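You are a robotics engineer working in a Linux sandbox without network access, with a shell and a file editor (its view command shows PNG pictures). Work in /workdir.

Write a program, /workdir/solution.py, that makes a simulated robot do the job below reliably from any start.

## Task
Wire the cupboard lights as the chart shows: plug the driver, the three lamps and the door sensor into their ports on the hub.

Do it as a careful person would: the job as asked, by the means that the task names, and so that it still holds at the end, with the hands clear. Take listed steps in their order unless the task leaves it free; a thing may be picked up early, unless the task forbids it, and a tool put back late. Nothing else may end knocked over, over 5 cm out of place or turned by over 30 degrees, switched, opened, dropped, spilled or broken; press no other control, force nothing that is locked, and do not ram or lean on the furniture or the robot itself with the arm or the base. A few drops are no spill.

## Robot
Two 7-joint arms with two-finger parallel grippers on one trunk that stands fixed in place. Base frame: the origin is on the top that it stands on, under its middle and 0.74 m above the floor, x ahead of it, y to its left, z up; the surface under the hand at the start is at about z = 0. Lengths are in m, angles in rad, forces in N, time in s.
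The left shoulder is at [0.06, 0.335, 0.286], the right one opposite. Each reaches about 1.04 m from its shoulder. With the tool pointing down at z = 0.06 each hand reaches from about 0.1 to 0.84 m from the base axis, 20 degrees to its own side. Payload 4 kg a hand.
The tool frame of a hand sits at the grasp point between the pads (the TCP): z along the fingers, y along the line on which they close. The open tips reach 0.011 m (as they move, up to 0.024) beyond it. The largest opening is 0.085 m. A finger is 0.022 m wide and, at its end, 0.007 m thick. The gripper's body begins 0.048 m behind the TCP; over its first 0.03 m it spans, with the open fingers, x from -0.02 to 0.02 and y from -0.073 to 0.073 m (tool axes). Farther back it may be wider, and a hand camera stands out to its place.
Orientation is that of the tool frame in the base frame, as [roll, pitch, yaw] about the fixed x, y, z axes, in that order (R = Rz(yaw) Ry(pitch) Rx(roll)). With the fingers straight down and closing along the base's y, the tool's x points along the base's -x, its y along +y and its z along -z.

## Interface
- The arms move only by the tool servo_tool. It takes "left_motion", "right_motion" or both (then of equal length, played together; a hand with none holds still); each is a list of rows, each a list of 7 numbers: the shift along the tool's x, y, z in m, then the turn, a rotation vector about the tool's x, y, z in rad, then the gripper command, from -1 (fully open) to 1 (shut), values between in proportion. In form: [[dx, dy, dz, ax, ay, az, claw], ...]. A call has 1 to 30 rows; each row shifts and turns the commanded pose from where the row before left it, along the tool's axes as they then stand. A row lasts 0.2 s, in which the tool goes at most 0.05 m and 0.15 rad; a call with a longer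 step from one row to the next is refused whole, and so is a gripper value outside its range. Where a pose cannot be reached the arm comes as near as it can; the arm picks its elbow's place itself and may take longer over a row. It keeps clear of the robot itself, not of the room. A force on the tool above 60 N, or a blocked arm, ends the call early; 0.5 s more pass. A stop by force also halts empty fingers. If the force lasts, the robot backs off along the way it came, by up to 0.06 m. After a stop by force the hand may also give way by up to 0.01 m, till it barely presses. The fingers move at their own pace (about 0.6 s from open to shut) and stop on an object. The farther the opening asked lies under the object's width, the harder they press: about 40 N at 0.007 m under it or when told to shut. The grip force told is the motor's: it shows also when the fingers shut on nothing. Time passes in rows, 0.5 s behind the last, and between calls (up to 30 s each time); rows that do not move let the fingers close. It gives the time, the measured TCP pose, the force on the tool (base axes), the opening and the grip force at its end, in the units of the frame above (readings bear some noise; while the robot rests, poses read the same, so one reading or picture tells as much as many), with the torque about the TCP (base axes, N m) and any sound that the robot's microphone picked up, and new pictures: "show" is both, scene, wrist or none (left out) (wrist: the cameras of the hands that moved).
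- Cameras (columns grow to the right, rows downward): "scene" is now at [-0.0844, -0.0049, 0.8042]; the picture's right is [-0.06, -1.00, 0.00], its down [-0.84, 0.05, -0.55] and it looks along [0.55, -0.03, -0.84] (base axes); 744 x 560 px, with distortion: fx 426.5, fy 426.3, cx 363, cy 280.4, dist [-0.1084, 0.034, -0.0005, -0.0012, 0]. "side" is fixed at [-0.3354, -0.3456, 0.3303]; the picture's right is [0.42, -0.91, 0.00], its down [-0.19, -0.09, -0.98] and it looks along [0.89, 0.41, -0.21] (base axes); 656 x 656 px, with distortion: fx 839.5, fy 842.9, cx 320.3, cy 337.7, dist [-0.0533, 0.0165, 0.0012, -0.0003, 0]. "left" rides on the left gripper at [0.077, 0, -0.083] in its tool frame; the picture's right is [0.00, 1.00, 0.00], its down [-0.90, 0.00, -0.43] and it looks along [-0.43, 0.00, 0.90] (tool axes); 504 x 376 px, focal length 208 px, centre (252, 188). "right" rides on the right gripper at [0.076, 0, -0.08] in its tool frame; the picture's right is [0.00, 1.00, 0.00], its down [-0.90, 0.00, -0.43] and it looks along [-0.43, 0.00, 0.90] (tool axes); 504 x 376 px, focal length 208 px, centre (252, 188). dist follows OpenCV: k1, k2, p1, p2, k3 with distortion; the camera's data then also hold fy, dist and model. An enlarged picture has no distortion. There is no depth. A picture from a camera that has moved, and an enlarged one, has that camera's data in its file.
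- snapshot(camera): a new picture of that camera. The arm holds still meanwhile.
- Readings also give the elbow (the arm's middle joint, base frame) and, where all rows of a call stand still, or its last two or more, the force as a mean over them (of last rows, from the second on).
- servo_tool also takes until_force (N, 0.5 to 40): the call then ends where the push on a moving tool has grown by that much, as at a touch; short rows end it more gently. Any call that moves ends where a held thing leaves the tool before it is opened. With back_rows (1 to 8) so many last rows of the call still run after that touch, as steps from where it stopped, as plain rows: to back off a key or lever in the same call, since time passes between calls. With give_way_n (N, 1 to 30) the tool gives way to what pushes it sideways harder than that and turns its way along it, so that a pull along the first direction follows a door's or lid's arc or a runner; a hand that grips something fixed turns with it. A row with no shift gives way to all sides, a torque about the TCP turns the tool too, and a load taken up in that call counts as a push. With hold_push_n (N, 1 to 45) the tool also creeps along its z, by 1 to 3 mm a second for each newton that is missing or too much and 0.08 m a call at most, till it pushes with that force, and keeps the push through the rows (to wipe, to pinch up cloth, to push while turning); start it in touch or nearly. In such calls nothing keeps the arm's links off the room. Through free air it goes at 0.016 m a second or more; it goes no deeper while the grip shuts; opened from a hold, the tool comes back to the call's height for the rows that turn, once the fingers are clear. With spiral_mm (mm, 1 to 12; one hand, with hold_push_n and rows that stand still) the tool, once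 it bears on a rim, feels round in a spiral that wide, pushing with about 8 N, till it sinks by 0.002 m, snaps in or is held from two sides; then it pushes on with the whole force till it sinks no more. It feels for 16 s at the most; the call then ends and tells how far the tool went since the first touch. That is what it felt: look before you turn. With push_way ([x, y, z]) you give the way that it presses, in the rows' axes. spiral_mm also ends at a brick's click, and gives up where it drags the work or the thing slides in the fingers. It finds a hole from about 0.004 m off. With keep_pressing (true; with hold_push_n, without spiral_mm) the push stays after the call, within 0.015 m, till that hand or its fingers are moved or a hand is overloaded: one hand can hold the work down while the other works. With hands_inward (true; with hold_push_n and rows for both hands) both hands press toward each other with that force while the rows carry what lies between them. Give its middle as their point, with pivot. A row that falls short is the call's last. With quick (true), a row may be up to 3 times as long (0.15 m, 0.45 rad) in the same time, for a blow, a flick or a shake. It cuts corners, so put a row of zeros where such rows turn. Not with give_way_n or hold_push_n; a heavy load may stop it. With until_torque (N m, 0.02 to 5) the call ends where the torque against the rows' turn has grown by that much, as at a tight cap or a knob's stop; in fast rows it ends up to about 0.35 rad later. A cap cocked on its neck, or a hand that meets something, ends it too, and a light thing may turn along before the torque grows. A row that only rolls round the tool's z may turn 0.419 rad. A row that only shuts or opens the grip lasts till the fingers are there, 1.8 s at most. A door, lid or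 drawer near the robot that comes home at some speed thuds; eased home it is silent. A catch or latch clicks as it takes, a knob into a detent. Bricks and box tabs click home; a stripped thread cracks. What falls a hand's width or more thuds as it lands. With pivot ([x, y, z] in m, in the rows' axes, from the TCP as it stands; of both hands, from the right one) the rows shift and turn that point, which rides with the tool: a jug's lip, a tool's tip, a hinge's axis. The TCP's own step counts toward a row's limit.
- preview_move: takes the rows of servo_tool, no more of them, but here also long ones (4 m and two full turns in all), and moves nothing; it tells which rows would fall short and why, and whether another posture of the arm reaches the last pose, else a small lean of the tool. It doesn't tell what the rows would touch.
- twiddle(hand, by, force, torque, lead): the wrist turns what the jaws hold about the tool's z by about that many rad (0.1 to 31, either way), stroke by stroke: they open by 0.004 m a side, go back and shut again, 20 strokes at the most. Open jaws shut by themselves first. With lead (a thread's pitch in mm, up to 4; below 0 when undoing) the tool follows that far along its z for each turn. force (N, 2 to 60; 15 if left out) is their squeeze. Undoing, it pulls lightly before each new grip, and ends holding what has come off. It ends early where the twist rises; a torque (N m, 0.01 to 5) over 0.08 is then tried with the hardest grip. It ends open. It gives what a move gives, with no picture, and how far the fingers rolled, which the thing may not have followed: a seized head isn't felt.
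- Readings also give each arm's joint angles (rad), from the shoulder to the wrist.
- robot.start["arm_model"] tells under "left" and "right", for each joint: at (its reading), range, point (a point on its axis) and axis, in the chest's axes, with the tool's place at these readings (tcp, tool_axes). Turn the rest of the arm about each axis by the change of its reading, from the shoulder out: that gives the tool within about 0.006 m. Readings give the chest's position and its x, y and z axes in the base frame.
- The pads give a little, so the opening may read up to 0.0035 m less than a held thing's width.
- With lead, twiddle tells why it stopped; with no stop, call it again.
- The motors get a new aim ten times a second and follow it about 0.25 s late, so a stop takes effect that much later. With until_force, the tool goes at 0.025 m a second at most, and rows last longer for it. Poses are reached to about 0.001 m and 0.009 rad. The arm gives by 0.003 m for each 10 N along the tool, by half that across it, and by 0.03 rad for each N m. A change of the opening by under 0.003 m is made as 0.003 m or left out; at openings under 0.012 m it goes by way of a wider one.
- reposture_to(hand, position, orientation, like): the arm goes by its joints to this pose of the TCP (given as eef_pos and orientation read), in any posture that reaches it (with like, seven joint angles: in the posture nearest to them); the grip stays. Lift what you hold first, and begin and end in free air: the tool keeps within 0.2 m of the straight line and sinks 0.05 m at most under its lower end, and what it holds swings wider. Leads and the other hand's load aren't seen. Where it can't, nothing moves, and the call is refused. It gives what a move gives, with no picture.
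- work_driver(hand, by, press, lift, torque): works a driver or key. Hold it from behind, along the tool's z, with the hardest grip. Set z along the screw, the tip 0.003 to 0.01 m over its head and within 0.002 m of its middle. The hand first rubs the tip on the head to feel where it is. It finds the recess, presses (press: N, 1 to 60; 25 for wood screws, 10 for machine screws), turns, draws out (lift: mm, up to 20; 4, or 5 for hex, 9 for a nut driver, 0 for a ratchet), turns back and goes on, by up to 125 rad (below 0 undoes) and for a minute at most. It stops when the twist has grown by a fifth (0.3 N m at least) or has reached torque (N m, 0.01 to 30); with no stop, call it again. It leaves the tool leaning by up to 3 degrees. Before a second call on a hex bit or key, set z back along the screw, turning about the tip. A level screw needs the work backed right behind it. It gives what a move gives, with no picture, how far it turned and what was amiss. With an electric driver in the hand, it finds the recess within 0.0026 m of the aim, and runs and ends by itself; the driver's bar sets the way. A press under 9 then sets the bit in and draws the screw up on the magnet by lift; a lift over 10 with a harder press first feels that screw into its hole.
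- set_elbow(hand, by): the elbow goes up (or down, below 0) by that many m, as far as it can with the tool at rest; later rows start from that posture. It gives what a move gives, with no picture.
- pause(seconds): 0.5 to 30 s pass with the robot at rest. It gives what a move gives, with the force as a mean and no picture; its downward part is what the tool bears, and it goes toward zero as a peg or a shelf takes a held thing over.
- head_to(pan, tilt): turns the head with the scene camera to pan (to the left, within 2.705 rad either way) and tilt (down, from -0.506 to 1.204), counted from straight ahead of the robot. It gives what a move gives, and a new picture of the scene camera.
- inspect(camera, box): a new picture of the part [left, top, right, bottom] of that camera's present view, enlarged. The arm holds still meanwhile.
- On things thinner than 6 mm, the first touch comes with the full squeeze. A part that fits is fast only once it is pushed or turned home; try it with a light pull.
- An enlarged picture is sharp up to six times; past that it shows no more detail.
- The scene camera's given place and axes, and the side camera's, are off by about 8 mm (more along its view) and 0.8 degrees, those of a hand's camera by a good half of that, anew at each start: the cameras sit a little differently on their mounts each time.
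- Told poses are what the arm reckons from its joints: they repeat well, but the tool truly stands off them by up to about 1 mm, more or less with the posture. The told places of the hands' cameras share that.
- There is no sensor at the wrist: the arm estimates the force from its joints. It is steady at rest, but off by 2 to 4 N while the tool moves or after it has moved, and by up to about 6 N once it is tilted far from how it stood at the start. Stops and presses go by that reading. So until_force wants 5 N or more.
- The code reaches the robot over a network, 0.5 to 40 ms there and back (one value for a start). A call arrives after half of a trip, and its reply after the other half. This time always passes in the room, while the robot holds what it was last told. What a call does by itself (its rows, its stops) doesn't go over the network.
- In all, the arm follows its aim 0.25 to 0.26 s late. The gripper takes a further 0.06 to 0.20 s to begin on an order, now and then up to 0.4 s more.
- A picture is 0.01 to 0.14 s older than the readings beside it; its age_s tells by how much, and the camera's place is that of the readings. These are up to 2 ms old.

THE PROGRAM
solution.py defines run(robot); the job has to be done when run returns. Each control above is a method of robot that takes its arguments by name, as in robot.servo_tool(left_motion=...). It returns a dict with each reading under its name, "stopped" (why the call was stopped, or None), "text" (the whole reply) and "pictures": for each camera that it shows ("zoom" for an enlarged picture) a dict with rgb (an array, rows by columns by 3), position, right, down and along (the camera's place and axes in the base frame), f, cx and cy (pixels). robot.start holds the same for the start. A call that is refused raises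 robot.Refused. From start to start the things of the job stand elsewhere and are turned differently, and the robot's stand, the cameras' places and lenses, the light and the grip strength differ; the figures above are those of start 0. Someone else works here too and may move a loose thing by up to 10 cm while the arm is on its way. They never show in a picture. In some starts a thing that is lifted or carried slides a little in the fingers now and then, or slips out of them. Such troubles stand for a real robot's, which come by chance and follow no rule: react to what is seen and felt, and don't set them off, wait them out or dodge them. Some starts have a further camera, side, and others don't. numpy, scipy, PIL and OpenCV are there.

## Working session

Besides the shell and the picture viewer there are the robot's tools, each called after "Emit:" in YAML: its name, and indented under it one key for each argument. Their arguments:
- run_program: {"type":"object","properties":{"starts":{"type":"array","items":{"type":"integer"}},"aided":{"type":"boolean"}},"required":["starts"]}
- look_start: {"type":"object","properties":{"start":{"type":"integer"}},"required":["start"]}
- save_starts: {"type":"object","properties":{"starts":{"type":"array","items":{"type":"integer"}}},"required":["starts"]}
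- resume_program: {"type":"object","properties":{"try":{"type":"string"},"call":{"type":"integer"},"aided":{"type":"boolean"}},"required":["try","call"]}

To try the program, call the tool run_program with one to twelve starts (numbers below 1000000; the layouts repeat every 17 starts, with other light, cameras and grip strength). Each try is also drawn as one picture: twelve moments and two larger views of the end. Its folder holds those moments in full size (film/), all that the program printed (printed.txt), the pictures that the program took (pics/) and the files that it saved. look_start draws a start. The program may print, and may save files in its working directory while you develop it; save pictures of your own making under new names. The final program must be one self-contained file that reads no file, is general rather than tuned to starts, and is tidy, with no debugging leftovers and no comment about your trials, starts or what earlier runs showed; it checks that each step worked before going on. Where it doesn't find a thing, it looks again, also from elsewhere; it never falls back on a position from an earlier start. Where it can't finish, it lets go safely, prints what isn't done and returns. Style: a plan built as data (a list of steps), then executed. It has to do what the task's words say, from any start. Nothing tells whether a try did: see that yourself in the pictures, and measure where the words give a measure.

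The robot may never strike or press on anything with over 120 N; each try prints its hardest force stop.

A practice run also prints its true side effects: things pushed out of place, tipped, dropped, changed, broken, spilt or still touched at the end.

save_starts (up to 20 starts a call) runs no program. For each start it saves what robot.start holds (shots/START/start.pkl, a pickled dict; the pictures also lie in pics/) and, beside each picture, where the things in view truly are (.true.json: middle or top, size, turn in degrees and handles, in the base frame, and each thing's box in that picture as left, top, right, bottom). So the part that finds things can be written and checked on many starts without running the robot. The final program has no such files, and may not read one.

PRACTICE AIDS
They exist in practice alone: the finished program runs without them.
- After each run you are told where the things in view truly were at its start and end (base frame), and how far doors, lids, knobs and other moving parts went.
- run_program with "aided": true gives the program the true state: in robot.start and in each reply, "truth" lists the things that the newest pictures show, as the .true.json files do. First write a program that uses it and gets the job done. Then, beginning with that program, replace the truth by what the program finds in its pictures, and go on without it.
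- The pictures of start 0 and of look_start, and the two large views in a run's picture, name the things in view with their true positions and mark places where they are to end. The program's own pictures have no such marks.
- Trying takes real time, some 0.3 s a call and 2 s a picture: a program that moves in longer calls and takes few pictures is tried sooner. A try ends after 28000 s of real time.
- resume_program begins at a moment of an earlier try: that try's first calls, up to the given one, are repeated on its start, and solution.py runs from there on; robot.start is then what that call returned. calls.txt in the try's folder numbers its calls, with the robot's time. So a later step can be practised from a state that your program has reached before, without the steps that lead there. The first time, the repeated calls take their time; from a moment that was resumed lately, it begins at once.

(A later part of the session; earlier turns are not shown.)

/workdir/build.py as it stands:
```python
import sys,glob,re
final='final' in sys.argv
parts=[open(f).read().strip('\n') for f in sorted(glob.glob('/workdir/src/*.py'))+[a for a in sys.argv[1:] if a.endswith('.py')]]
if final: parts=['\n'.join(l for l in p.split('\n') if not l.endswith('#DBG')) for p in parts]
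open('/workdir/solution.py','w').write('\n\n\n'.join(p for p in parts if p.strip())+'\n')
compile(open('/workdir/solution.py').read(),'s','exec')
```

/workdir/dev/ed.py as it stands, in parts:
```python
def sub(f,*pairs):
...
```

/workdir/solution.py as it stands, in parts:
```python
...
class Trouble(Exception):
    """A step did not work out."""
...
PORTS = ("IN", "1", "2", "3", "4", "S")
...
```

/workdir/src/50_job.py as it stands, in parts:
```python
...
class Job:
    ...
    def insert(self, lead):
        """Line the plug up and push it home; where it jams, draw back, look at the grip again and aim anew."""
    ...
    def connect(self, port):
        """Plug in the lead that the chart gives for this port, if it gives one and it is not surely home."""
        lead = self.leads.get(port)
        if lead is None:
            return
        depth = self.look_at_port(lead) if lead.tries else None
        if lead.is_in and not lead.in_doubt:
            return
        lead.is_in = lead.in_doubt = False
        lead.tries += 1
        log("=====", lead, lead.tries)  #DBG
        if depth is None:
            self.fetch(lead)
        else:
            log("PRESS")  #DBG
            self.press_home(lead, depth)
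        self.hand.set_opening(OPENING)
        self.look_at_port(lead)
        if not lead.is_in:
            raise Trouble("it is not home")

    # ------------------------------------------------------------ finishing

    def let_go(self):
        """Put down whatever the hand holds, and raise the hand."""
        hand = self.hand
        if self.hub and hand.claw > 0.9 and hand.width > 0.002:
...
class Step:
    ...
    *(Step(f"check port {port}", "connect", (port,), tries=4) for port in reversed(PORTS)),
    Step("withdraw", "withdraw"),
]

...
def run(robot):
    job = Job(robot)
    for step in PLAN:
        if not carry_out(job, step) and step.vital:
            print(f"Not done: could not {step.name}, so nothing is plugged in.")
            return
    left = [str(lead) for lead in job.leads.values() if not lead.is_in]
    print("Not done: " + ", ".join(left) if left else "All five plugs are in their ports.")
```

```bash
cd /workdir && cat src/20_plug.py src/30_search.py src/40_hand.py src/45_dbg.py; cat dev/inject.py
```

```text
# ---------------------------------------------------------------- the plugs

# Hue (degrees), its tolerance and the least saturation, with the board taken as white.
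HUES = {"red": (2, 16, 0.45), "yellow": (44, 6.5, 0.52), "green": (126, 35, 0.22), "blue": (221, 25, 0.33)}
COLOURS = ("black", *HUES)
BODY = vec(0.0275, 0.0156, 0.0136)
REST_HEIGHT = 0.007     # of a lying plug's axis
# Length, width, height and whether it is round, for the nose that each port takes.
NOSES = {"IN": (0.009, 0.0118, 0.0045, False), "S": (0.0138, 0.0034, 0.0034, True)}
BARREL = (0.0098, 0.0055, 0.0055, True)
# How far a guessed pose may be off: along the plug's x, y and z, then about them.
FREE_PLAY = vec(0.004, 0.004, 0.008, 0.05, 0.08, 0.15)
LYING_PLAY = vec(0.004, 0.004, 0.0005, 0.005, 0.005, 0.15)
HELD_PLAY = vec(0.002, 0.0007, 0.002, 0.02, 0.07, 0.02)
SEATED_PLAY = vec(0.004, 0.002, 0.0007, 0.02, 0.01, 0.02)
# Ways in which a plug may have slid between the pads: along, up, and in pitch.
SLIDES = [(0, -0.005, 0), (0.005, 0, 0), (-0.005, 0, 0), (0, -0.002, 0.25), (0, -0.002, -0.25), (0, -0.003, 0.55),
          (0, -0.003, -0.55)]


def likeness(rgb, colour):
    """How much each white-balanced pixel is of this colour, 0 to 1."""
    hsv = cv2.cvtColor(np.ascontiguousarray(rgb, np.float32), cv2.COLOR_RGB2HSV)
    if colour == "black":
        return np.clip((0.55 - hsv[..., 2]) / 0.2, 0, 1) * np.clip((0.35 - hsv[..., 1]) / 0.15, 0, 1)
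    hue, tolerance, least = HUES[colour]
    off = (hsv[..., 0] - hue + 180) % 360 - 180
    return np.exp(-(off / tolerance) ** 4) * np.clip((hsv[..., 1] - least) / 0.15 + 0.5, 0, 1)


def ring(x, width, height, is_round=True):
    angles = np.linspace(0, 2 * np.pi, 16, endpoint=False) if is_round else np.pi * (np.arange(4) + 0.5) / 2
    scale = 0.5 if is_round else np.sqrt(0.5)
    return np.c_[np.full(len(angles), x), scale * width * np.cos(angles), scale * height * np.sin(angles)]


def plug_parts(nose):
    """Corner points of body, boot and nose. Origin amid the body's front, x along the nose, z up."""
    radius = 0.0014
    ways = np.array([w for w in np.ndindex(3, 3, 3) if w != (1, 1, 1)]) - 1.0
    ball = radius * ways / np.linalg.norm(ways, axis=1)[:, None]
    corners = (np.array(list(np.ndindex(2, 2, 2))) - 0.5) * (BODY - 2 * radius) - (BODY[0] / 2, 0, 0)
    length, width, height, is_round = nose
    tip = 0.6 * width if is_round else width
    return [(corners[:, None] + ball).reshape(-1, 3),
            np.r_[ring(-BODY[0], 0.008, 0.008), ring(-BODY[0] - 0.0103, 0.005, 0.005)],
            np.r_[ring(0, width, height, is_round), ring(length - 0.0015, width, height, is_round),
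                  ring(length, tip, 0.6 * height, is_round)]]


@dataclass
class Lead:
    """One line of the chart: the plug of this colour goes into this port."""
    colour: str
    port: str
    first_seen: "Plug" = None
    last_seen: np.ndarray = None
    tries: int = 0
    is_in: bool = False
    in_doubt: bool = False      # whether it may have been loosened since it went in

    def __post_init__(self):
        self.index = PORTS.index(self.port)
        nose = NOSES.get(self.port, BARREL)
        self.nose_length, self.is_round = nose[0], nose[3]
        self.tip = vec(self.nose_length, 0, 0)
        self.parts = plug_parts(nose)

    def __str__(self):
        return f"the {self.colour} plug (port {self.port})"


@dataclass
class Plug:
    """The pose of a plug, and the share of its outline that the pictures bear out."""
    at: np.ndarray
    axes: np.ndarray
    match: float = 0.0

    @property
    def heading(self):
        return heading_of(self.axes[:, 0])

    @property
    def middle(self):
        return self.place(vec(-BODY[0] / 2, 0, 0))

    def place(self, local):
        return self.at + np.asarray(local) @ self.axes.T

    def moved(self, twist):
        """Shifted along, and turned about, its own axes through the middle of its body."""
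        axes = self.axes @ turn(twist[3:])
        return Plug(self.middle + self.axes @ twist[:3] + axes[:, 0] * BODY[0] / 2, axes)

    def toward(self, other, share):
        """A pose this share of the way to the other one."""
        rotvec = Rotation.from_matrix(self.axes.T @ other.axes).as_rotvec()
        return Plug(self.at + share * (other.at - self.at), self.axes @ turn(share * rotvec), other.match)

    def seen_from(self, hand):
        """This pose in the hand's frame."""
        return Plug((self.at - hand.at) @ hand.axes, hand.axes.T @ self.axes, self.match)

    def carried_by(self, hand):
        """This pose in the hand, in the base frame."""
        return Plug(hand.at + hand.axes @ self.at, hand.axes @ self.axes, self.match)


def outline(view, lead, plug):
    """Points on the plug's outline as this view has it: their places, their outward normals, and which are metal."""
    pixels = [view.project(plug.place(part)).astype(np.float32) for part in lead.parts]
    orders = [cv2.convexHull(p, returnPoints=False)[:, 0] for p in pixels]
    spacing = 0.0007 * view.f[0] / np.linalg.norm(plug.at - view.at)
    places, normals, metal = [], [], []
    for k, (part, points, order) in enumerate(zip(lead.parts, pixels, orders)):
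        after = np.roll(order, -1)
        edges = points[after] - points[order]
        lengths = np.linalg.norm(edges, axis=1) + 1e-6
        ends = np.cumsum(lengths)
        along = np.arange(spacing / 2, ends[-1], spacing)
        i = np.searchsorted(ends, along)
        share = (1 - (ends[i] - along) / lengths[i])[:, None]
        spots = points[order[i]] + share * edges[i]
        others = [pixels[j][orders[j]] for j in range(3) if j != k]
        free = np.array([all(cv2.pointPolygonTest(hull, (float(u), float(v)), True) < -spacing / 2 for hull in others)
                         for u, v in spots], bool)
        places.append((part[order[i]] + share * (part[after[i]] - part[order[i]]))[free])
        normals.append((edges[i][:, ::-1] * (1, -1) / lengths[i][:, None])[free])
        metal.append(np.full(free.sum(), k == 2))
    return np.concatenate(places), np.concatenate(normals), np.concatenate(metal)


@dataclass
class Edges:
    """Points of a plug's outline in one view, and the edges found for them."""
    view: View
    places: np.ndarray
    normals: np.ndarray
    metal: np.ndarray
    pixels: np.ndarray
    weight: np.ndarray

    def misses(self, plug):
        """How far outside its edge each point lies with the plug at this pose."""
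        scale = self.view.f[0] / np.linalg.norm(plug.at - self.view.at)
        return ((self.view.project(plug.place(self.places)) - self.pixels) * self.normals).sum(1) / scale

    def match(self, plug):
        met = ((self.weight > 0.5) & (abs(self.misses(plug)) < 0.0004))[~self.metal]
        return met.mean() if len(met) > 20 else 0.0


def find_edges(view, lead, plug, reach, hidden):
    """For each outline point that shows, the best edge of the right kind within reach of it."""
    places, normals, metal = outline(view, lead, plug)
    pixels = view.project(plug.place(places))
    shown = view.holds(pixels) & ~hidden(view.at, plug.place(places))
    places, normals, metal, pixels = places[shown], normals[shown], metal[shown], pixels[shown]
    if not len(places):
        return Edges(view, places, normals, metal, pixels, np.zeros(0))
    scale = view.f[0] / np.linalg.norm(plug.at - view.at)
    gap = int(max(4, 0.0008 * scale))
    offsets = np.arange(-int(2 * reach * scale) - 2 * gap, int(2 * reach * scale) + 2 * gap + 1) / 2
    lines = (pixels[:, None] + offsets[:, None] * normals[:, None]).astype(np.float32)
    colours = cv2.remap(cv2.GaussianBlur(view.rgb, (0, 0), 0.9), lines, None, cv2.INTER_LINEAR,
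                        borderMode=cv2.BORDER_REPLICATE)
    inside, outside = np.roll(colours, gap, 1), np.roll(colours, -gap, 1)
    step = np.linalg.norm(np.gradient(colours, axis=1), axis=2) / ((inside + outside).mean(2) + 0.15)
    if lead.colour == "black":
        gate = np.clip(3 * (1 - (inside.mean(2) + 0.02) / (outside.mean(2) + 0.02)), 0, 1)
        gate *= np.clip((0.35 - np.ptp(inside, axis=2) / (inside.max(2) + 0.1)) / 0.1, 0, 1)
    else:
        gate = np.clip(2 * (likeness(inside, lead.colour) - likeness(outside, lead.colour)), 0, 1)
    gate[metal] = 1
    score = step * gate * np.exp(-(offsets / (reach * scale)) ** 2)
    score[:, :gap] = score[:, -gap:] = 0
    best = score.argmax(1)
    weight = np.clip((step * gate)[np.arange(len(best)), best] / 0.04, 0, 1)
    return Edges(view, places, normals, metal, pixels + offsets[best, None] * normals, weight)


def fit_plug(views, lead, guess, play, hidden):
    """Lay the plug's outline onto the pictures; hidden(eye, points) tells which points cannot be trusted to show."""
    shares = np.zeros(6)
    for reach in (0.005, 0.003, 0.0015, 0.001, 0.0007):
        found = [find_edges(view, lead, guess.moved(shares * play), reach, hidden) for view in views]

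        def errors(x):
            plug = guess.moved(x * play)
            return np.concatenate([x] + [e.weight * (1 - 0.5 * e.metal) * e.misses(plug) / (0.25 * reach) for e in found])

        shares = least_squares(errors, shares, loss="cauchy", diff_step=1e-4, max_nfev=12).x
    plug = guess.moved(shares * play)
    plug.match = min(find_edges(view, lead, plug, 0.001, hidden).match(plug) for view in views)
    return plug


def best_fit(views, lead, guesses, play, hidden):
    return max((fit_plug(views, lead, guess, play, hidden) for guess in guesses), key=lambda plug: plug.match)
def spot_plugs(view, hub, colour):
    """Plug-sized patches of this colour on and about the board, as (middle, heading either way), likeliest first."""
    cell = 0.001
    under_camera = vec(*view.at[:2], hub.board_z + BODY[2] / 2)
    points = grid(under_camera, hub.axes[:, 0], -hub.axes[:, 1], 0.24, 0.24, cell)
    image, seen = view.sample(points)
    rays = points - view.at
    clear_of_fingers = rays @ view.axes[:, 1] < 0.07 * (rays @ view.axes[:, 2])
    seen &= clear_of_fingers & ~hub.in_line(view.at, points) & (abs(hub.local(points)[..., 1]) < 0.2)
    mask = cv2.morphologyEx(((likeness(image, colour) > 0.5) & seen).astype(np.uint8), cv2.MORPH_CLOSE, disc(3))
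    mask = cv2.morphologyEx(mask, cv2.MORPH_OPEN, disc(0.0095 / cell))
    found = []
    for patch in cv2.findContours(mask, cv2.RETR_EXTERNAL, cv2.CHAIN_APPROX_NONE)[0]:
        (u, v), (length, width), angle = cv2.minAreaRect(patch)
        if length < width:
            length, width, angle = width, length, angle - 90
        if 0.016 < length * cell < 0.055 and width * cell < 0.038:
            oddness = np.hypot(length * cell - 0.031, width * cell - 0.018)
            found.append((oddness, points[round(v), round(u)], hub.heading - np.radians(angle)))
    return [patch[1:] for patch in sorted(found, key=lambda patch: patch[0])]


def identify_plug(view, hub, lead, middle, heading):
    """The best fit of the plug to a patch, trying both ways round, flat and on its side."""
    guesses = [Plug(middle + level(way) * BODY[0] / 2, frame(way, 0, roll))
               for roll in (0, np.pi / 2) for way in (heading, heading + np.pi)]
    return best_fit([view], lead, guesses, FREE_PLAY, hub.in_line)


def locate_plug(above, slant, hub, lead, guess):
    """The exact pose of a plug: flat on the board as guessed from above, or else wherever the two views agree."""
    flat = fit_plug([slant], lead, guess, LYING_PLAY, hub.in_line)
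    if flat.match > 0.92 and np.linalg.norm(flat.middle - guess.middle) < 0.002:
        return flat
    guesses = [guess.moved(vec(0, 0, height, roll, 0, 0))
               for height in np.linspace(-BOARD_THICKNESS, BOARD_THICKNESS, 5) for roll in (0, -0.7, 0.7, np.pi / 2)]
    agreed = best_fit([above, slant], lead, guesses, FREE_PLAY, hub.in_line)
    return fit_plug([slant], lead, agreed, LYING_PLAY, hub.in_line)


# ---------------------------------------------------------------- the chart

def chart_bars(view):
    """Each long dark bar in the picture, straightened, with as much paper under it again; either way up."""
    size = int(0.085 * view.f[0]) | 1
    grey, saturation = paleness(cv2.GaussianBlur(view.rgb, (0, 0), 0.7))
    dark = ((grey < 0.68 * cv2.dilate(grey, np.ones((3 * size, 3 * size)))) & (saturation < 0.4)).astype(np.uint8)
    _, names, stats, _ = cv2.connectedComponentsWithStats(1 - dark, connectivity=4)
    dark |= stats[names, cv2.CC_STAT_AREA] < size ** 2
    dark = cv2.morphologyEx(dark, cv2.MORPH_OPEN, np.ones((size, size)))
    for patch in cv2.findContours(dark, cv2.RETR_EXTERNAL, cv2.CHAIN_APPROX_NONE)[0]:
        points = patch[:, 0].astype(np.float32)
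        corners = points[(points @ [[-1, 1, 1, -1], [-1, -1, 1, 1]]).argmax(0)]
        if 3 < np.linalg.norm(corners[1] - corners[0]) / np.linalg.norm(corners[3] - corners[0]) < 8:
            for way in (corners, np.roll(corners, 2, axis=0)):
                warp = cv2.getPerspectiveTransform(way, np.float32([(0, 0), (300, 0), (300, 60), (0, 60)]))
                yield cv2.warpPerspective(view.rgb, warp, (300, 120))


def label_columns(bar):
    """Where the six labels stand on a straightened bar, if it shows six with the wide IN first."""
    ink = bar[8:32, 6:-6].mean(2).max(0)
    inked = (ink > (np.percentile(ink, 10) + np.percentile(ink, 90)) / 2).astype(np.uint8)[None]
    _, _, stats, _ = cv2.connectedComponentsWithStats(cv2.morphologyEx(inked, cv2.MORPH_CLOSE, np.ones((1, 7))))
    lefts, widths = stats[1:, 0] + 6, stats[1:, 2]
    middles = lefts + widths // 2
    if len(middles) == len(PORTS) and np.ptp(np.diff(middles)) < 10 and widths.argmax() == 0:
        return middles
    return []


def chart_leads(view):
    """The leads that the chart shows, by the colour of the plug drawn under each label; or None."""
    for bar in chart_bars(view):
        strip = bar[68:84]
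        strip = strip / (np.percentile(strip, 75, axis=(0, 1)) + 0.01)
        leads = []
        for port, column in zip(PORTS, label_columns(bar)):
            shares = {colour: likeness(strip, colour)[:, max(column - 20, 0):column + 20].mean() for colour in COLOURS}
            colour = max(shares, key=shares.get)
            log(port, colour, round(float(shares[colour]), 2))  #DBG
            if shares[colour] > 0.15:
                leads.append(Lead(colour, port))
        if sorted(lead.colour for lead in leads) == sorted(COLOURS):
            return leads
    return None
# ---------------------------------------------------------------- the hand

TOOL = np.diag([1.0, -1.0, -1.0])   # the hand's own frame is the tool's turned over: x to the camera, z to the wrist
FULL_OPENING = 0.085
FINGERTIP = 0.024                   # under the TCP, with the fingers nearly shut
PAD_HALF_WIDTH = 0.011
PAD_THICKNESS = 0.007
# A finger's underside, from the pad's face outward and from the tip upward.
FINGER_PROFILE = [(0, 0), (0.0035, 0), (0.007, 0), (0.011, 0.007), (0.0145, 0.007)]
WRIST_RANGE = np.radians(168)       # of the hand's heading, either way from its bearing
SAFE_HEIGHT = 0.11                  # of the TCP, for the fingers to clear the hub


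def finger_points(at, axes, opening):
    """Points all over the fingers' undersides, with the hand at this pose."""
    return at + np.array([(x, side * (opening / 2 + out), up - FINGERTIP) for side in (-1, 1) for out, up in FINGER_PROFILE
                          for x in np.linspace(-PAD_HALF_WIDTH, PAD_HALF_WIDTH, 5)]) @ axes.T


class Hand:
    """The right hand and its camera."""

    def __init__(self, robot):
        self.robot = robot
        self.reading = robot.start
        self.claw = -1.0
        camera = View(robot.start["pictures"]["right"])
        self.camera_at, self.camera_axes = (camera.at - self.at) @ self.axes, self.axes.T @ camera.axes
        self.picture_size = vec(*camera.rgb.shape[1::-1])
        self.lens = camera.f, camera.centre
        self.mount = np.zeros(6)        # the camera's mounting error, found from the hub
        self.white = np.ones(3, np.float32)
        arm = robot.start["arm_model"]["right"]
        shoulder, elbow, wrist = np.array(arm["point"])[[1, 3, 5]]
        self.shoulder = vec(*robot.start["chest position"]) + shoulder
        self.span = np.linalg.norm(elbow - shoulder) + np.linalg.norm(wrist - elbow) - 0.014
        self.length = np.linalg.norm(wrist - arm["tcp"])

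    @property
    def at(self):
        return vec(*self.reading["right_eef_pos"])

    @property
    def axes(self):
        return Rotation.from_euler("xyz", self.reading["right_orientation"]).as_matrix() @ TOOL

    @property
    def width(self):
        return self.reading["right_width"]

    @property
    def force(self):
        return vec(*self.reading["right_wrist_force"])

    def bearing(self, point):
        return heading_of(point - self.shoulder)

    def within_reach(self, at, axes):
        """These axes, with the wrist leant toward the shoulder as far as a distant point needs."""
        hinge = np.cross(level(self.bearing(at)), UP)
        for lean in np.radians(np.arange(46)):
            leant = turn(hinge * lean) @ axes
            if np.linalg.norm(at + self.length * leant[:, 2] - self.shoulder) < self.span:
                return leant
        raise Trouble("it is out of reach")

    def rows_to(self, at, axes, step):
        """Rows of a straight move that turns the way round which the last joint allows."""
        (lean, heading), (new_lean, new_heading) = lean_and_heading(self.axes), lean_and_heading(axes)
        heading = nearest_to(self.bearing(self.at) + self.reading["right_joint angles"][6], heading)
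        new_heading = nearest_to(self.bearing(at), new_heading)
        angle = np.linalg.norm(new_lean - lean) + abs(new_heading - heading)
        count = int(np.ceil(max(1, np.linalg.norm(at - self.at) / step, angle / 0.135)))
        rows, before = [], self.axes @ TOOL
        for share in np.arange(1, count + 1) / count:
            after = turn(lean + share * (new_lean - lean)) @ frame(heading + share * (new_heading - heading)) @ TOOL
            rows.append([*((at - self.at) @ before / count), *Rotation.from_matrix(before.T @ after).as_rotvec()])
            before = after
        return rows

    def play(self, rows, **options):
        """Run rows with the present grip. Returns why the call was stopped, or None."""
        self.reading = self.robot.servo_tool(right_motion=[[*map(float, row), self.claw] for row in rows], **options)
        if self.reading["stopped"]: log("STOPPED", self.reading["stopped"])  #DBG
        return self.reading["stopped"]

    def go(self, at, axes=None, step=0.03, **options):
        """Go straight to a pose. Returns why it was stopped, or None."""
        rows = self.rows_to(at, self.axes if axes is None else axes, step)
        for first in range(0, len(rows), 30):
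            stopped = self.play(rows[first:first + 30], **options)
            if stopped:
                return stopped
        return None

    def shift(self, way):
        """Move the arm's aim by this much, whatever load the hand bears."""
        self.play([[*(way @ self.axes @ TOOL), 0, 0, 0]])

    def travel(self, at, axes):
        """Go through free air to a pose, never lower on the way than the safe height."""
        if self.at[2] < SAFE_HEIGHT - 0.01:
            above = vec(*self.at[:2], SAFE_HEIGHT)
            self.go(above, self.within_reach(above, self.axes), step=0.015)
        stopped = self.go(at, self.within_reach(at, axes))
        if stopped or np.linalg.norm(self.at - at) > 0.01:
            raise Trouble(f"the hand did not get there ({stopped or 'out of reach'})")

    def set_opening(self, opening):
        self.claw = float(np.clip(1 - 2 * opening / FULL_OPENING, -1, 1))
        self.play([np.zeros(6)])

    def placed(self, view):
        """The view with its camera placed by the arm's readings, which the moves go by too."""
        view.at, view.axes = self.at + self.axes @ self.camera_at, self.axes @ self.camera_axes
        view.rgb /= self.white
        return view

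    def picture(self, target=None, zoom=1.0):
        """A picture, or an enlarged one round a point, without the mounting error taken out."""
        if target is None:
            return self.placed(View(self.robot.snapshot(camera="right")["pictures"]["right"]))
        local = (((target - self.at) @ self.axes - self.camera_at) @ self.camera_axes - self.mount[:3]) @ turn(self.mount[3:])
        half = self.picture_size / zoom / 2
        middle = np.clip(local[:2] / max(local[2], 0.01) * self.lens[0] + self.lens[1], half, self.picture_size - half)
        box = [int(round(x)) for x in (*(middle - half), *(middle + half))]
        return self.placed(View(self.robot.inspect(camera="right", box=box)["pictures"]["zoom"]))

    def view(self, target=None, zoom=1.0):
        return self.picture(target, zoom).corrected(self.mount)

    def looking_pose(self, target, heading, elevation, distance):
        """The pose that points the camera at the target from the side of the heading."""
        axes = frame(heading, np.arcsin(-self.camera_axes[2, 2]) - elevation)
        camera = target + distance * (np.cos(elevation) * level(heading) + np.sin(elevation) * UP)
        return camera - axes @ self.camera_at, axes


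LOG = open("log.txt", "w")  #DBG
np.set_printoptions(precision=1, suppress=True, linewidth=200)  #DBG
def log(*a): print(*a, file=LOG, flush=True)  #DBG
def pose(p): return f"{p.at*1e3} {np.degrees(angles_of(p.axes))} m={getattr(p,'match',0):.2f}"  #DBG
def brief(h, tag): log(tag, "t", h.reading["t"], pose(h)[:-7], "F", h.force, "w", h.width, "j7", round(np.degrees(h.reading["right_joint angles"][6])), [l[:90] for l in h.reading["text"].split("\n") if "heard" in l])  #DBG
def keep(tag, view, *more, n=[0]): import pickle; n[0] += 1; pickle.dump((view.__dict__ | {"rgb": view.rgb.astype("f2")}, *more), open(f"k{n[0]:03d}_{tag}.pkl", "wb"))  #DBG
# practice only: drop each plug once on its way, to rehearse the recovery
_rng = np.random.default_rng(int(abs(hash(LOG.name + __import__("os").getcwd())) % 10000))
_bring, _connect, _hover = Job.bring, Job.connect, Job.hover_over
_NAMES = dict(zip(["black", "red", "yellow", "blue", "green"], ["driver", "left lamp", "middle lamp", "right lamp", "sensor"]))
def connect(self, port):
    lead = self.leads.get(port)
    self.doom = _rng.choice([2, 3, 3, 3, 4]) if lead and lead.tries < DROPS else 99
    _connect(self, port)
def bring(self, at, axes):
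    self.doom -= 1
    if self.doom == 0:
        h = self.hand
        rows = h.rows_to(at, h.within_reach(at, axes), 0.01)
        rows = rows[:max(1, int(len(rows) * _rng.uniform(0.2, 1)))][:30]
        h.play(rows, until_force=12); brief(h, "INJECT"); h.set_opening(0.024); h.set_opening(0)
        raise Trouble("injected drop")
    _bring(self, at, axes)
def hover_over(self, lead):
    try:
        return _hover(self, lead)
    finally:
        if lead.tries > 1 and "truth" in self.hand.robot.start:
            log("TRUTH", [(t["centre"], (t["yaw"] + 270) % 360 - 180, t.get("tilt"), t["foot_top_z"]) for t in self.hand.robot.snapshot(camera="right").get("truth", []) if t["name"] == _NAMES[lead.colour] + " plug"])
Job.bring, Job.connect, Job.hover_over = bring, connect, hover_over
DROPS = 1
```

```bash
cd /workdir && cat dev/ed.py && python - <<'E'
import sys
sys.path.insert(0,'dev')
from ed import sub
sub('20_plug.py',('''    def __str__(self):
        return f"the {self.colour} plug''','''    @property
    def is_sure(self):
        return self.is_in and not self.in_doubt

    def __str__(self):
        return f"the {self.colour} plug'''))
sub('50_job.py',
('''        if lead.is_in and not lead.in_doubt:
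            return
''','''        if lead.is_sure:
            return
'''),
('''            raise Trouble("it is not home")
''','''            raise Trouble("it is not home")

    def secure(self, port):
        """See once more to a plug that the work on another one may have loosened."""
        if port in self.leads and not self.leads[port].is_sure:
            self.connect(port)
'''),
('''    Step("withdraw", "withdraw"),
''','''    *(Step(f"secure port {port}", "secure", (port,)) for port in PORTS),
    Step("withdraw", "withdraw"),
'''),
('''if not lead.is_in]
    print(''','''if not lead.is_sure]
    print('''))
E
python build.py final && grep -n "log(\|keep(\|brief(\|DBG\|open(" solution.py; wc -l solution.py; python -m pyflakes solution.py; tail -45 solution.py
```

```text
def sub(f,*pairs):
    f='/workdir/src/'+f; s=open(f).read()
    for a,b in pairs:
        if isinstance(a,tuple):
            i=s.index(a[0]); j=s.index(a[1],i) if a[1] else len(s); s=s[:i]+b+s[j:]
        else:
            assert s.count(a)==1,(f,a,s.count(a))
            s=s.replace(a,b)
    open(f,'w').write(s)
1208 solution.py
            hand.go(vec(*hand.at[:2], SAFE_HEIGHT), step=0.01)

    def withdraw(self):
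        self.hand.travel(vec(0.4, -0.22, 0.25), frame(np.pi / 2))


@dataclass
class Step:
    name: str
    action: str
    arguments: tuple = ()
    tries: int = 2
    vital: bool = False     # whether the rest depends on it


PLAN = [
    Step("make room", "make_room"),
    Step("find the hub", "survey_hub", vital=True),
    Step("read the chart", "read_chart", vital=True),
    *(Step(f"wire port {port}", "connect", (port,), tries=7) for port in PORTS),
    *(Step(f"check port {port}", "connect", (port,), tries=4) for port in reversed(PORTS)),
    *(Step(f"secure port {port}", "secure", (port,)) for port in PORTS),
    Step("withdraw", "withdraw"),
]


def carry_out(job, step):
    for _ in range(step.tries):
        try:
            getattr(job, step.action)(*step.arguments)
            return True
        except (Trouble, job.robot.Refused) as trouble:
            print(f"{step.name}: {trouble}")
            job.let_go()
    return False


def run(robot):
    job = Job(robot)
    for step in PLAN:
        if not carry_out(job, step) and step.vital:
            print(f"Not done: could not {step.name}, so nothing is plugged in.")
            return
    left = [str(lead) for lead in job.leads.values() if not lead.is_sure]
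    print("Not done: " + ", ".join(left) if left else "All five plugs are in their ports.")
python3.13: No module named pyflakes
```

```bash
cd /workdir && python - <<'E'
import ast,re,collections
s=open('solution.py').read()
t=ast.parse(s)
names=[]
for n in ast.walk(t):
    if isinstance(n,(ast.FunctionDef,ast.ClassDef)): names.append(n.name)
for n in t.body:
    if isinstance(n,ast.Assign):
        for x in n.targets:
            for y in ast.walk(x):
                if isinstance(y,ast.Name): names.append(y.id)
for n in sorted(set(names)):
    c=len(re.findall(r'\b'+n+r'\b',s))
    if c<2: print('unused',n)
print(max(len(l) for l in s.split('\n')))
E
cp solution.py solution_v2_final.py
```

```text
unused __post_init__
unused __str__
unused run
126
```

Emit:
run_program:
  starts: [3001,3002,3003,3004,3005,3006,3007,3008,3009,3010,3011,3012]

```text
start 3001: the program ran to its end; ended at 259 s after 200 calls; force stops 0; side effects: none; picture: runs/020_start3001/film.png
truly, at the start (base frame, m): driver lead middle [0.131, -0.013, 0.02]; driver plug middle [0.166, -0.077, 0.025], turned -87.0 degrees; left lamp lead middle [0.359, 0.017, 0.02]; left lamp plug middle [0.261, -0.088, 0.025], turned 176.0 degrees; middle lamp lead middle [0.645, 0.067, 0.02]; middle lamp plug middle [0.614, -0.058, 0.025], turned 180.0 degrees; right lamp lead middle [0.786, -0.026, 0.02]; right lamp plug middle [0.672, -0.08, 0.025], turned 170.0 degrees; sensor lead middle [0.915, -0.039, 0.02]; sensor plug middle [0.757, -0.103, 0.025], turned 88.0 degrees; wiring chart middle [0.487, 0.264, 0.133], turned -3.0 degrees
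truly, at the end (base frame, m): driver lead middle [0.255, -0.073, 0.022]; driver plug middle [0.335, -0.084, 0.037], turned 0.0 degrees; left lamp lead middle [0.341, -0.045, 0.027]; left lamp plug middle [0.373, -0.084, 0.037], turned 0.0 degrees; middle lamp lead middle [0.534, -0.048, 0.023]; middle lamp plug middle [0.449, -0.084, 0.037], turned 0.0 degrees; right lamp lead middle [0.62, -0.068, 0.022]; right lamp plug middle [0.487, -0.084, 0.037], turned 0.0 degrees; sensor lead middle [0.756, -0.113, 0.023]; sensor plug middle [0.525, -0.082, 0.037], turned 0.0 degrees; wiring chart middle [0.487, 0.264, 0.133], turned -3.0 degrees
The chart shows: the black plug (port IN), the red plug (port 1), the yellow plug (port 3), the blue plug (port 4), the green plug (port S)
All five plugs are in their ports.

start 3002: the program ran to its end; ended at 255 s after 201 calls; force stops 0; side effects: none; picture: runs/020_start3002/film.png
truly, at the start (base frame, m): driver lead middle [0.154, -0.038, 0.02]; driver plug middle [0.223, -0.103, 0.025], turned -89.0 degrees; left lamp lead middle [0.351, 0.029, 0.02]; left lamp plug middle [0.248, -0.051, 0.025], turned -179.0 degrees; middle lamp lead middle [0.638, 0.05, 0.02]; middle lamp plug middle [0.591, -0.075, 0.025], turned -179.0 degrees; right lamp lead middle [0.774, -0.021, 0.02]; right lamp plug middle [0.653, -0.063, 0.025], turned 170.0 degrees; sensor lead middle [0.91, -0.036, 0.02]; sensor plug middle [0.747, -0.083, 0.025], turned 90.0 degrees; wiring chart middle [0.56, 0.28, 0.133], turned -10.0 degrees
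truly, at the end (base frame, m): driver lead middle [0.253, -0.073, 0.022]; driver plug middle [0.335, -0.084, 0.037], turned 0.0 degrees; left lamp lead middle [0.341, -0.044, 0.026]; left lamp plug middle [0.373, -0.084, 0.037], turned 0.0 degrees; middle lamp lead middle [0.535, -0.047, 0.023]; middle lamp plug middle [0.449, -0.084, 0.037], turned 0.0 degrees; right lamp lead middle [0.621, -0.067, 0.022]; right lamp plug middle [0.487, -0.084, 0.037], turned 0.0 degrees; sensor lead middle [0.755, -0.113, 0.023]; sensor plug middle [0.525, -0.082, 0.037], turned 0.0 degrees; wiring chart middle [0.56, 0.28, 0.133], turned -10.0 degrees
The chart shows: the black plug (port IN), the red plug (port 1), the yellow plug (port 3), the blue plug (port 4), the green plug (port S)
All five plugs are in their ports.

start 3003: the program ran to its end; ended at 260 s after 200 calls; force stops 0; side effects: none; picture: runs/020_start3003/film.png
truly, at the start (base frame, m): driver lead middle [0.14, -0.029, 0.02]; driver plug middle [0.187, -0.092, 0.025], turned -81.0 degrees; left lamp lead middle [0.345, 0.016, 0.02]; left lamp plug middle [0.245, -0.079, 0.025], turned -175.0 degrees; middle lamp lead middle [0.644, 0.045, 0.02]; middle lamp plug middle [0.608, -0.092, 0.025], turned 178.0 degrees; right lamp lead middle [0.797, -0.024, 0.02]; right lamp plug middle [0.692, -0.078, 0.025], turned 166.0 degrees; sensor lead middle [0.915, -0.042, 0.02]; sensor plug middle [0.758, -0.121, 0.025], turned 84.0 degrees; wiring chart middle [0.473, 0.285, 0.133], turned -6.0 degrees
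truly, at the end (base frame, m): driver lead middle [0.254, -0.073, 0.023]; driver plug middle [0.335, -0.084, 0.037], turned 0.0 degrees; left lamp lead middle [0.341, -0.044, 0.026]; left lamp plug middle [0.373, -0.084, 0.037], turned 0.0 degrees; middle lamp lead middle [0.535, -0.048, 0.023]; middle lamp plug middle [0.449, -0.084, 0.037], turned 0.0 degrees; right lamp lead middle [0.617, -0.069, 0.022]; right lamp plug middle [0.487, -0.084, 0.037], turned -1.0 degrees; sensor lead middle [0.756, -0.113, 0.023]; sensor plug middle [0.525, -0.082, 0.037], turned 1.0 degrees; wiring chart middle [0.473, 0.285, 0.133], turned -6.0 degrees
The chart shows: the black plug (port IN), the red plug (port 1), the yellow plug (port 3), the blue plug (port 4), the green plug (port S)
All five plugs are in their ports.

start 3004: the program ran to its end; ended at 252 s after 199 calls; force stops 0; side effects: none; picture: runs/020_start3004/film.png
truly, at the start (base frame, m): driver lead middle [0.148, -0.026, 0.02]; driver plug middle [0.213, -0.09, 0.025], turned -93.0 degrees; left lamp lead middle [0.36, 0.022, 0.02]; left lamp plug middle [0.267, -0.073, 0.025], turned -178.0 degrees; middle lamp lead middle [0.649, 0.054, 0.02]; middle lamp plug middle [0.628, -0.084, 0.025], turned -178.0 degrees; right lamp lead middle [0.775, -0.02, 0.02]; right lamp plug middle [0.662, -0.064, 0.025], turned 177.0 degrees; sensor lead middle [0.908, -0.038, 0.02]; sensor plug middle [0.745, -0.073, 0.025], turned 78.0 degrees; wiring chart middle [0.446, 0.289, 0.133], turned 9.0 degrees
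truly, at the end (base frame, m): driver lead middle [0.254, -0.073, 0.022]; driver plug middle [0.335, -0.084, 0.037], turned 0.0 degrees; left lamp lead middle [0.341, -0.045, 0.027]; left lamp plug middle [0.373, -0.084, 0.037], turned -1.0 degrees; middle lamp lead middle [0.535, -0.048, 0.023]; middle lamp plug middle [0.449, -0.084, 0.037], turned 0.0 degrees; right lamp lead middle [0.623, -0.066, 0.021]; right lamp plug middle [0.487, -0.084, 0.037], turned 0.0 degrees; sensor lead middle [0.756, -0.112, 0.023]; sensor plug middle [0.525, -0.082, 0.037], turned 1.0 degrees; wiring chart middle [0.446, 0.289, 0.133], turned 9.0 degrees
The chart shows: the black plug (port IN), the red plug (port 1), the yellow plug (port 3), the blue plug (port 4), the green plug (port S)
All five plugs are in their ports.

start 3005: the program ran to its end; ended at 257 s after 200 calls; force stops 0; side effects: none; picture: runs/020_start3005/film.png
truly, at the start (base frame, m): driver lead middle [0.142, -0.031, 0.02]; driver plug middle [0.193, -0.097, 0.025], turned -87.0 degrees; left lamp lead middle [0.36, 0.018, 0.02]; left lamp plug middle [0.276, -0.085, 0.025], turned -171.0 degrees; middle lamp lead middle [0.639, 0.063, 0.02]; middle lamp plug middle [0.595, -0.054, 0.025], turned -179.0 degrees; right lamp lead middle [0.787, -0.026, 0.02]; right lamp plug middle [0.674, -0.081, 0.025], turned 167.0 degrees; sensor lead middle [0.918, -0.041, 0.02]; sensor plug middle [0.763, -0.113, 0.025], turned 84.0 degrees; wiring chart middle [0.532, 0.284, 0.133], turned 5.0 degrees
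truly, at the end (base frame, m): driver lead middle [0.255, -0.074, 0.023]; driver plug middle [0.335, -0.085, 0.037], turned 0.0 degrees; left lamp lead middle [0.342, -0.045, 0.027]; left lamp plug middle [0.373, -0.084, 0.037], turned 0.0 degrees; middle lamp lead middle [0.534, -0.048, 0.023]; middle lamp plug middle [0.449, -0.084, 0.037], turned 0.0 degrees; right lamp lead middle [0.619, -0.069, 0.022]; right lamp plug middle [0.487, -0.084, 0.037], turned 0.0 degrees; sensor lead middle [0.757, -0.112, 0.024]; sensor plug middle [0.525, -0.082, 0.037], turned 1.0 degrees; wiring chart middle [0.532, 0.284, 0.133], turned 5.0 degrees
The chart shows: the black plug (port IN), the red plug (port 1), the yellow plug (port 3), the blue plug (port 4), the green plug (port S)
All five plugs are in their ports.

start 3006: the program ran to its end; ended at 259 s after 202 calls; force stops 0; side effects: none; picture: runs/020_start3006/film.png
truly, at the start (base frame, m): driver lead middle [0.132, -0.012, 0.02]; driver plug middle [0.168, -0.068, 0.025], turned -81.0 degrees; left lamp lead middle [0.359, 0.02, 0.02]; left lamp plug middle [0.266, -0.078, 0.025], turned -178.0 degrees; middle lamp lead middle [0.651, 0.072, 0.02]; middle lamp plug middle [0.63, -0.059, 0.025], turned 176.0 degrees; right lamp lead middle [0.781, -0.023, 0.02]; right lamp plug middle [0.668, -0.072, 0.025], turned 176.0 degrees; sensor lead middle [0.919, -0.041, 0.02]; sensor plug middle [0.765, -0.117, 0.025], turned 86.0 degrees; wiring chart middle [0.57, 0.282, 0.133], turned 9.0 degrees
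truly, at the end (base frame, m): driver lead middle [0.255, -0.073, 0.022]; driver plug middle [0.335, -0.084, 0.037], turned 0.0 degrees; left lamp lead middle [0.341, -0.045, 0.027]; left lamp plug middle [0.373, -0.084, 0.037], turned 0.0 degrees; middle lamp lead middle [0.535, -0.048, 0.023]; middle lamp plug middle [0.449, -0.084, 0.037], turned 0.0 degrees; right lamp lead middle [0.619, -0.068, 0.022]; right lamp plug middle [0.487, -0.084, 0.037], turned 0.0 degrees; sensor lead middle [0.756, -0.113, 0.023]; sensor plug middle [0.525, -0.082, 0.037], turned 0.0 degrees; wiring chart middle [0.57, 0.282, 0.133], turned 9.0 degrees
The chart shows: the black plug (port IN), the red plug (port 1), the yellow plug (port 3), the blue plug (port 4), the green plug (port S)
All five plugs are in their ports.

start 3007: the program ran to its end; ended at 261 s after 202 calls; force stops 0; side effects: none; picture: runs/020_start3007/film.png
truly, at the start (base frame, m): driver lead middle [0.136, -0.014, 0.02]; driver plug middle [0.181, -0.068, 0.025], turned -83.0 degrees; left lamp lead middle [0.351, 0.027, 0.02]; left lamp plug middle [0.25, -0.055, 0.025], turned -177.0 degrees; middle lamp lead middle [0.635, 0.057, 0.02]; middle lamp plug middle [0.589, -0.06, 0.025], turned -174.0 degrees; right lamp lead middle [0.79, -0.026, 0.02]; right lamp plug middle [0.687, -0.088, 0.025], turned 174.0 degrees; sensor lead middle [0.924, -0.042, 0.02]; sensor plug middle [0.777, -0.108, 0.025], turned 78.0 degrees; wiring chart middle [0.474, 0.29, 0.133], turned 1.0 degrees
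truly, at the end (base frame, m): driver lead middle [0.256, -0.074, 0.022]; driver plug middle [0.335, -0.084, 0.037], turned 0.0 degrees; left lamp lead middle [0.341, -0.044, 0.026]; left lamp plug middle [0.373, -0.084, 0.037], turned 0.0 degrees; middle lamp lead middle [0.534, -0.047, 0.023]; middle lamp plug middle [0.449, -0.084, 0.037], turned 0.0 degrees; right lamp lead middle [0.618, -0.068, 0.022]; right lamp plug middle [0.487, -0.084, 0.037], turned 0.0 degrees; sensor lead middle [0.756, -0.112, 0.024]; sensor plug middle [0.525, -0.082, 0.037], turned 0.0 degrees; wiring chart middle [0.474, 0.29, 0.133], turned 1.0 degrees
The chart shows: the black plug (port IN), the red plug (port 1), the yellow plug (port 3), the blue plug (port 4), the green plug (port S)
All five plugs are in their ports.

start 3008: the program ran to its end; ended at 301 s after 227 calls; force stops 0; side effects: none; picture: runs/020_start3008/film.png
truly, at the start (base frame, m): driver lead middle [0.149, -0.032, 0.02]; driver plug middle [0.212, -0.086, 0.025], turned -79.0 degrees; left lamp lead middle [0.361, 0.02, 0.02]; left lamp plug middle [0.272, -0.081, 0.025], turned -177.0 degrees; middle lamp lead middle [0.641, 0.055, 0.02]; middle lamp plug middle [0.602, -0.071, 0.025], turned -180.0 degrees; right lamp lead middle [0.776, -0.027, 0.02]; right lamp plug middle [0.649, -0.076, 0.025], turned 167.0 degrees; sensor lead middle [0.935, -0.042, 0.02]; sensor plug middle [0.801, -0.114, 0.025], turned 85.0 degrees; wiring chart middle [0.462, 0.266, 0.133], turned -2.0 degrees
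truly, at the end (base frame, m): driver lead middle [0.254, -0.073, 0.022]; driver plug middle [0.335, -0.084, 0.037], turned 0.0 degrees; left lamp lead middle [0.342, -0.045, 0.027]; left lamp plug middle [0.373, -0.084, 0.037], turned 0.0 degrees; middle lamp lead middle [0.534, -0.048, 0.023]; middle lamp plug middle [0.449, -0.084, 0.037], turned 0.0 degrees; right lamp lead middle [0.62, -0.068, 0.022]; right lamp plug middle [0.487, -0.084, 0.037], turned 0.0 degrees; sensor lead middle [0.756, -0.114, 0.023]; sensor plug middle [0.525, -0.082, 0.037], turned 0.0 degrees; wiring chart middle [0.462, 0.266, 0.133], turned -2.0 degrees
The chart shows: the black plug (port IN), the red plug (port 1), the yellow plug (port 3), the blue plug (port 4), the green plug (port S)
wire port S: it has to be gripped anew
All five plugs are in their ports.

start 3009: the program ran to its end; ended at 266 s after 200 calls; force stops 0; side effects: none; picture: runs/020_start3009/film.png
truly, at the start (base frame, m): driver lead middle [0.139, -0.021, 0.02]; driver plug middle [0.187, -0.087, 0.025], turned -91.0 degrees; left lamp lead middle [0.362, 0.03, 0.02]; left lamp plug middle [0.266, -0.051, 0.025], turned 178.0 degrees; middle lamp lead middle [0.635, 0.041, 0.02]; middle lamp plug middle [0.589, -0.093, 0.025], turned -179.0 degrees; right lamp lead middle [0.799, -0.021, 0.02]; right lamp plug middle [0.704, -0.075, 0.025], turned 173.0 degrees; sensor lead middle [0.927, -0.041, 0.02]; sensor plug middle [0.786, -0.1, 0.025], turned 80.0 degrees; wiring chart middle [0.556, 0.244, 0.133], turned 3.0 degrees
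truly, at the end (base frame, m): driver lead middle [0.255, -0.073, 0.022]; driver plug middle [0.335, -0.084, 0.037], turned 0.0 degrees; left lamp lead middle [0.342, -0.046, 0.028]; left lamp plug middle [0.373, -0.084, 0.037], turned 0.0 degrees; middle lamp lead middle [0.536, -0.047, 0.023]; middle lamp plug middle [0.449, -0.084, 0.037], turned 0.0 degrees; right lamp lead middle [0.618, -0.068, 0.022]; right lamp plug middle [0.487, -0.084, 0.037], turned 0.0 degrees; sensor lead middle [0.756, -0.112, 0.023]; sensor plug middle [0.525, -0.082, 0.037], turned 1.0 degrees; wiring chart middle [0.556, 0.244, 0.133], turned 3.0 degrees
The chart shows: the black plug (port IN), the red plug (port 1), the yellow plug (port 3), the blue plug (port 4), the green plug (port S)
All five plugs are in their ports.

start 3010: the program ran to its end; ended at 258 s after 198 calls; force stops 0; side effects: none; picture: runs/020_start3010/film.png
truly, at the start (base frame, m): driver lead middle [0.148, -0.034, 0.02]; driver plug middle [0.208, -0.101, 0.025], turned -86.0 degrees; left lamp lead middle [0.355, 0.021, 0.02]; left lamp plug middle [0.251, -0.073, 0.025], turned 177.0 degrees; middle lamp lead middle [0.649, 0.059, 0.02]; middle lamp plug middle [0.621, -0.075, 0.025], turned 176.0 degrees; right lamp lead middle [0.77, -0.017, 0.02]; right lamp plug middle [0.658, -0.057, 0.025], turned 179.0 degrees; sensor lead middle [0.925, -0.035, 0.02]; sensor plug middle [0.778, -0.084, 0.025], turned 86.0 degrees; wiring chart middle [0.47, 0.27, 0.133], turned -9.0 degrees
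truly, at the end (base frame, m): driver lead middle [0.254, -0.073, 0.022]; driver plug middle [0.335, -0.084, 0.037], turned 0.0 degrees; left lamp lead middle [0.342, -0.044, 0.027]; left lamp plug middle [0.373, -0.084, 0.037], turned 0.0 degrees; middle lamp lead middle [0.535, -0.048, 0.023]; middle lamp plug middle [0.449, -0.084, 0.037], turned 0.0 degrees; right lamp lead middle [0.62, -0.067, 0.021]; right lamp plug middle [0.487, -0.084, 0.037], turned 0.0 degrees; sensor lead middle [0.756, -0.112, 0.023]; sensor plug middle [0.525, -0.082, 0.037], turned 1.0 degrees; wiring chart middle [0.47, 0.27, 0.133], turned -9.0 degrees
The chart shows: the black plug (port IN), the red plug (port 1), the yellow plug (port 3), the blue plug (port 4), the green plug (port S)
All five plugs are in their ports.

start 3011: the program ran to its end; ended at 260 s after 204 calls; force stops 0; side effects: none; picture: runs/020_start3011/film.png
truly, at the start (base frame, m): driver lead middle [0.131, -0.007, 0.02]; driver plug middle [0.166, -0.06, 0.025], turned -82.0 degrees; left lamp lead middle [0.352, 0.025, 0.02]; left lamp plug middle [0.258, -0.063, 0.025], turned -171.0 degrees; middle lamp lead middle [0.645, 0.067, 0.02]; middle lamp plug middle [0.621, -0.06, 0.025], turned -175.0 degrees; right lamp lead middle [0.791, -0.019, 0.02]; right lamp plug middle [0.691, -0.063, 0.025], turned 175.0 degrees; sensor lead middle [0.903, -0.052, 0.02]; sensor plug middle [0.728, -0.119, 0.025], turned 86.0 degrees; wiring chart middle [0.489, 0.293, 0.133], turned -6.0 degrees
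truly, at the end (base frame, m): driver lead middle [0.256, -0.074, 0.022]; driver plug middle [0.335, -0.084, 0.037], turned 0.0 degrees; left lamp lead middle [0.342, -0.044, 0.026]; left lamp plug middle [0.373, -0.084, 0.037], turned 0.0 degrees; middle lamp lead middle [0.535, -0.047, 0.022]; middle lamp plug middle [0.449, -0.085, 0.036], turned 0.0 degrees; right lamp lead middle [0.619, -0.07, 0.022]; right lamp plug middle [0.487, -0.084, 0.037], turned 0.0 degrees; sensor lead middle [0.756, -0.112, 0.024]; sensor plug middle [0.525, -0.082, 0.037], turned 0.0 degrees; wiring chart middle [0.489, 0.293, 0.133], turned -6.0 degrees
The chart shows: the black plug (port IN), the red plug (port 1), the yellow plug (port 3), the blue plug (port 4), the green plug (port S)
All five plugs are in their ports.

start 3012: the program ran to its end; ended at 259 s after 201 calls; force stops 0; side effects: none; picture: runs/020_start3012/film.png
truly, at the start (base frame, m): driver lead middle [0.138, -0.017, 0.02]; driver plug middle [0.188, -0.072, 0.025], turned -83.0 degrees; left lamp lead middle [0.348, 0.027, 0.02]; left lamp plug middle [0.24, -0.052, 0.025], turned 177.0 degrees; middle lamp lead middle [0.643, 0.05, 0.02]; middle lamp plug middle [0.616, -0.083, 0.025], turned -172.0 degrees; right lamp lead middle [0.783, -0.022, 0.02]; right lamp plug middle [0.668, -0.068, 0.025], turned 171.0 degrees; sensor lead middle [0.906, -0.046, 0.02]; sensor plug middle [0.741, -0.117, 0.025], turned 78.0 degrees; wiring chart middle [0.547, 0.283, 0.133], turned -2.0 degrees
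truly, at the end (base frame, m): driver lead middle [0.255, -0.074, 0.022]; driver plug middle [0.335, -0.085, 0.037], turned 0.0 degrees; left lamp lead middle [0.342, -0.045, 0.025]; left lamp plug middle [0.373, -0.085, 0.036], turned 0.0 degrees; middle lamp lead middle [0.534, -0.048, 0.023]; middle lamp plug middle [0.449, -0.084, 0.037], turned 0.0 degrees; right lamp lead middle [0.619, -0.068, 0.022]; right lamp plug middle [0.487, -0.084, 0.037], turned 0.0 degrees; sensor lead middle [0.756, -0.112, 0.024]; sensor plug middle [0.525, -0.082, 0.037], turned 0.0 degrees; wiring chart middle [0.547, 0.283, 0.133], turned -2.0 degrees
The chart shows: the black plug (port IN), the red plug (port 1), the yellow plug (port 3), the blue plug (port 4), the green plug (port S)
All five plugs are in their ports.
```

```bash
cd /workdir && ls runs/020_start3011 | head; for s in 3001 3002 3003 3004 3005 3006 3007 3008 3009 3010 3011 3012; do echo $s $(grep -ci "snap" runs/020_start$s/calls.txt); done; head -30 runs/020_start3011/calls.txt | cut -c1-200
```

```text
calls.txt
film
film.png
pics
printed.txt
solution.py
3001 5
3002 5
3003 5
3004 5
3005 5
3006 5
3007 5
3008 6
3009 5
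3010 5
3011 5
3012 5
1 3.8 s servo_tool
2 5.1 s servo_tool
3 8.9 s servo_tool
4 8.9 s inspect
5 15.1 s servo_tool
6 15.1 s inspect
7 17.0 s servo_tool
8 17.0 s inspect
9 18.9 s servo_tool
10 18.9 s inspect
11 20.7 s servo_tool
12 20.7 s inspect
13 23.5 s servo_tool
14 23.5 s inspect
15 27.0 s servo_tool
16 27.0 s inspect
17 28.4 s servo_tool
18 28.4 s inspect
19 29.7 s servo_tool
20 29.7 s inspect
21 36.7 s servo_tool
22 36.7 s inspect
23 43.2 s servo_tool
24 43.9 s servo_tool
25 43.9 s snapshot
26 45.5 s servo_tool
27 45.5 s inspect
28 48.5 s servo_tool
29 49.5 s servo_tool
30 49.5 s inspect
```

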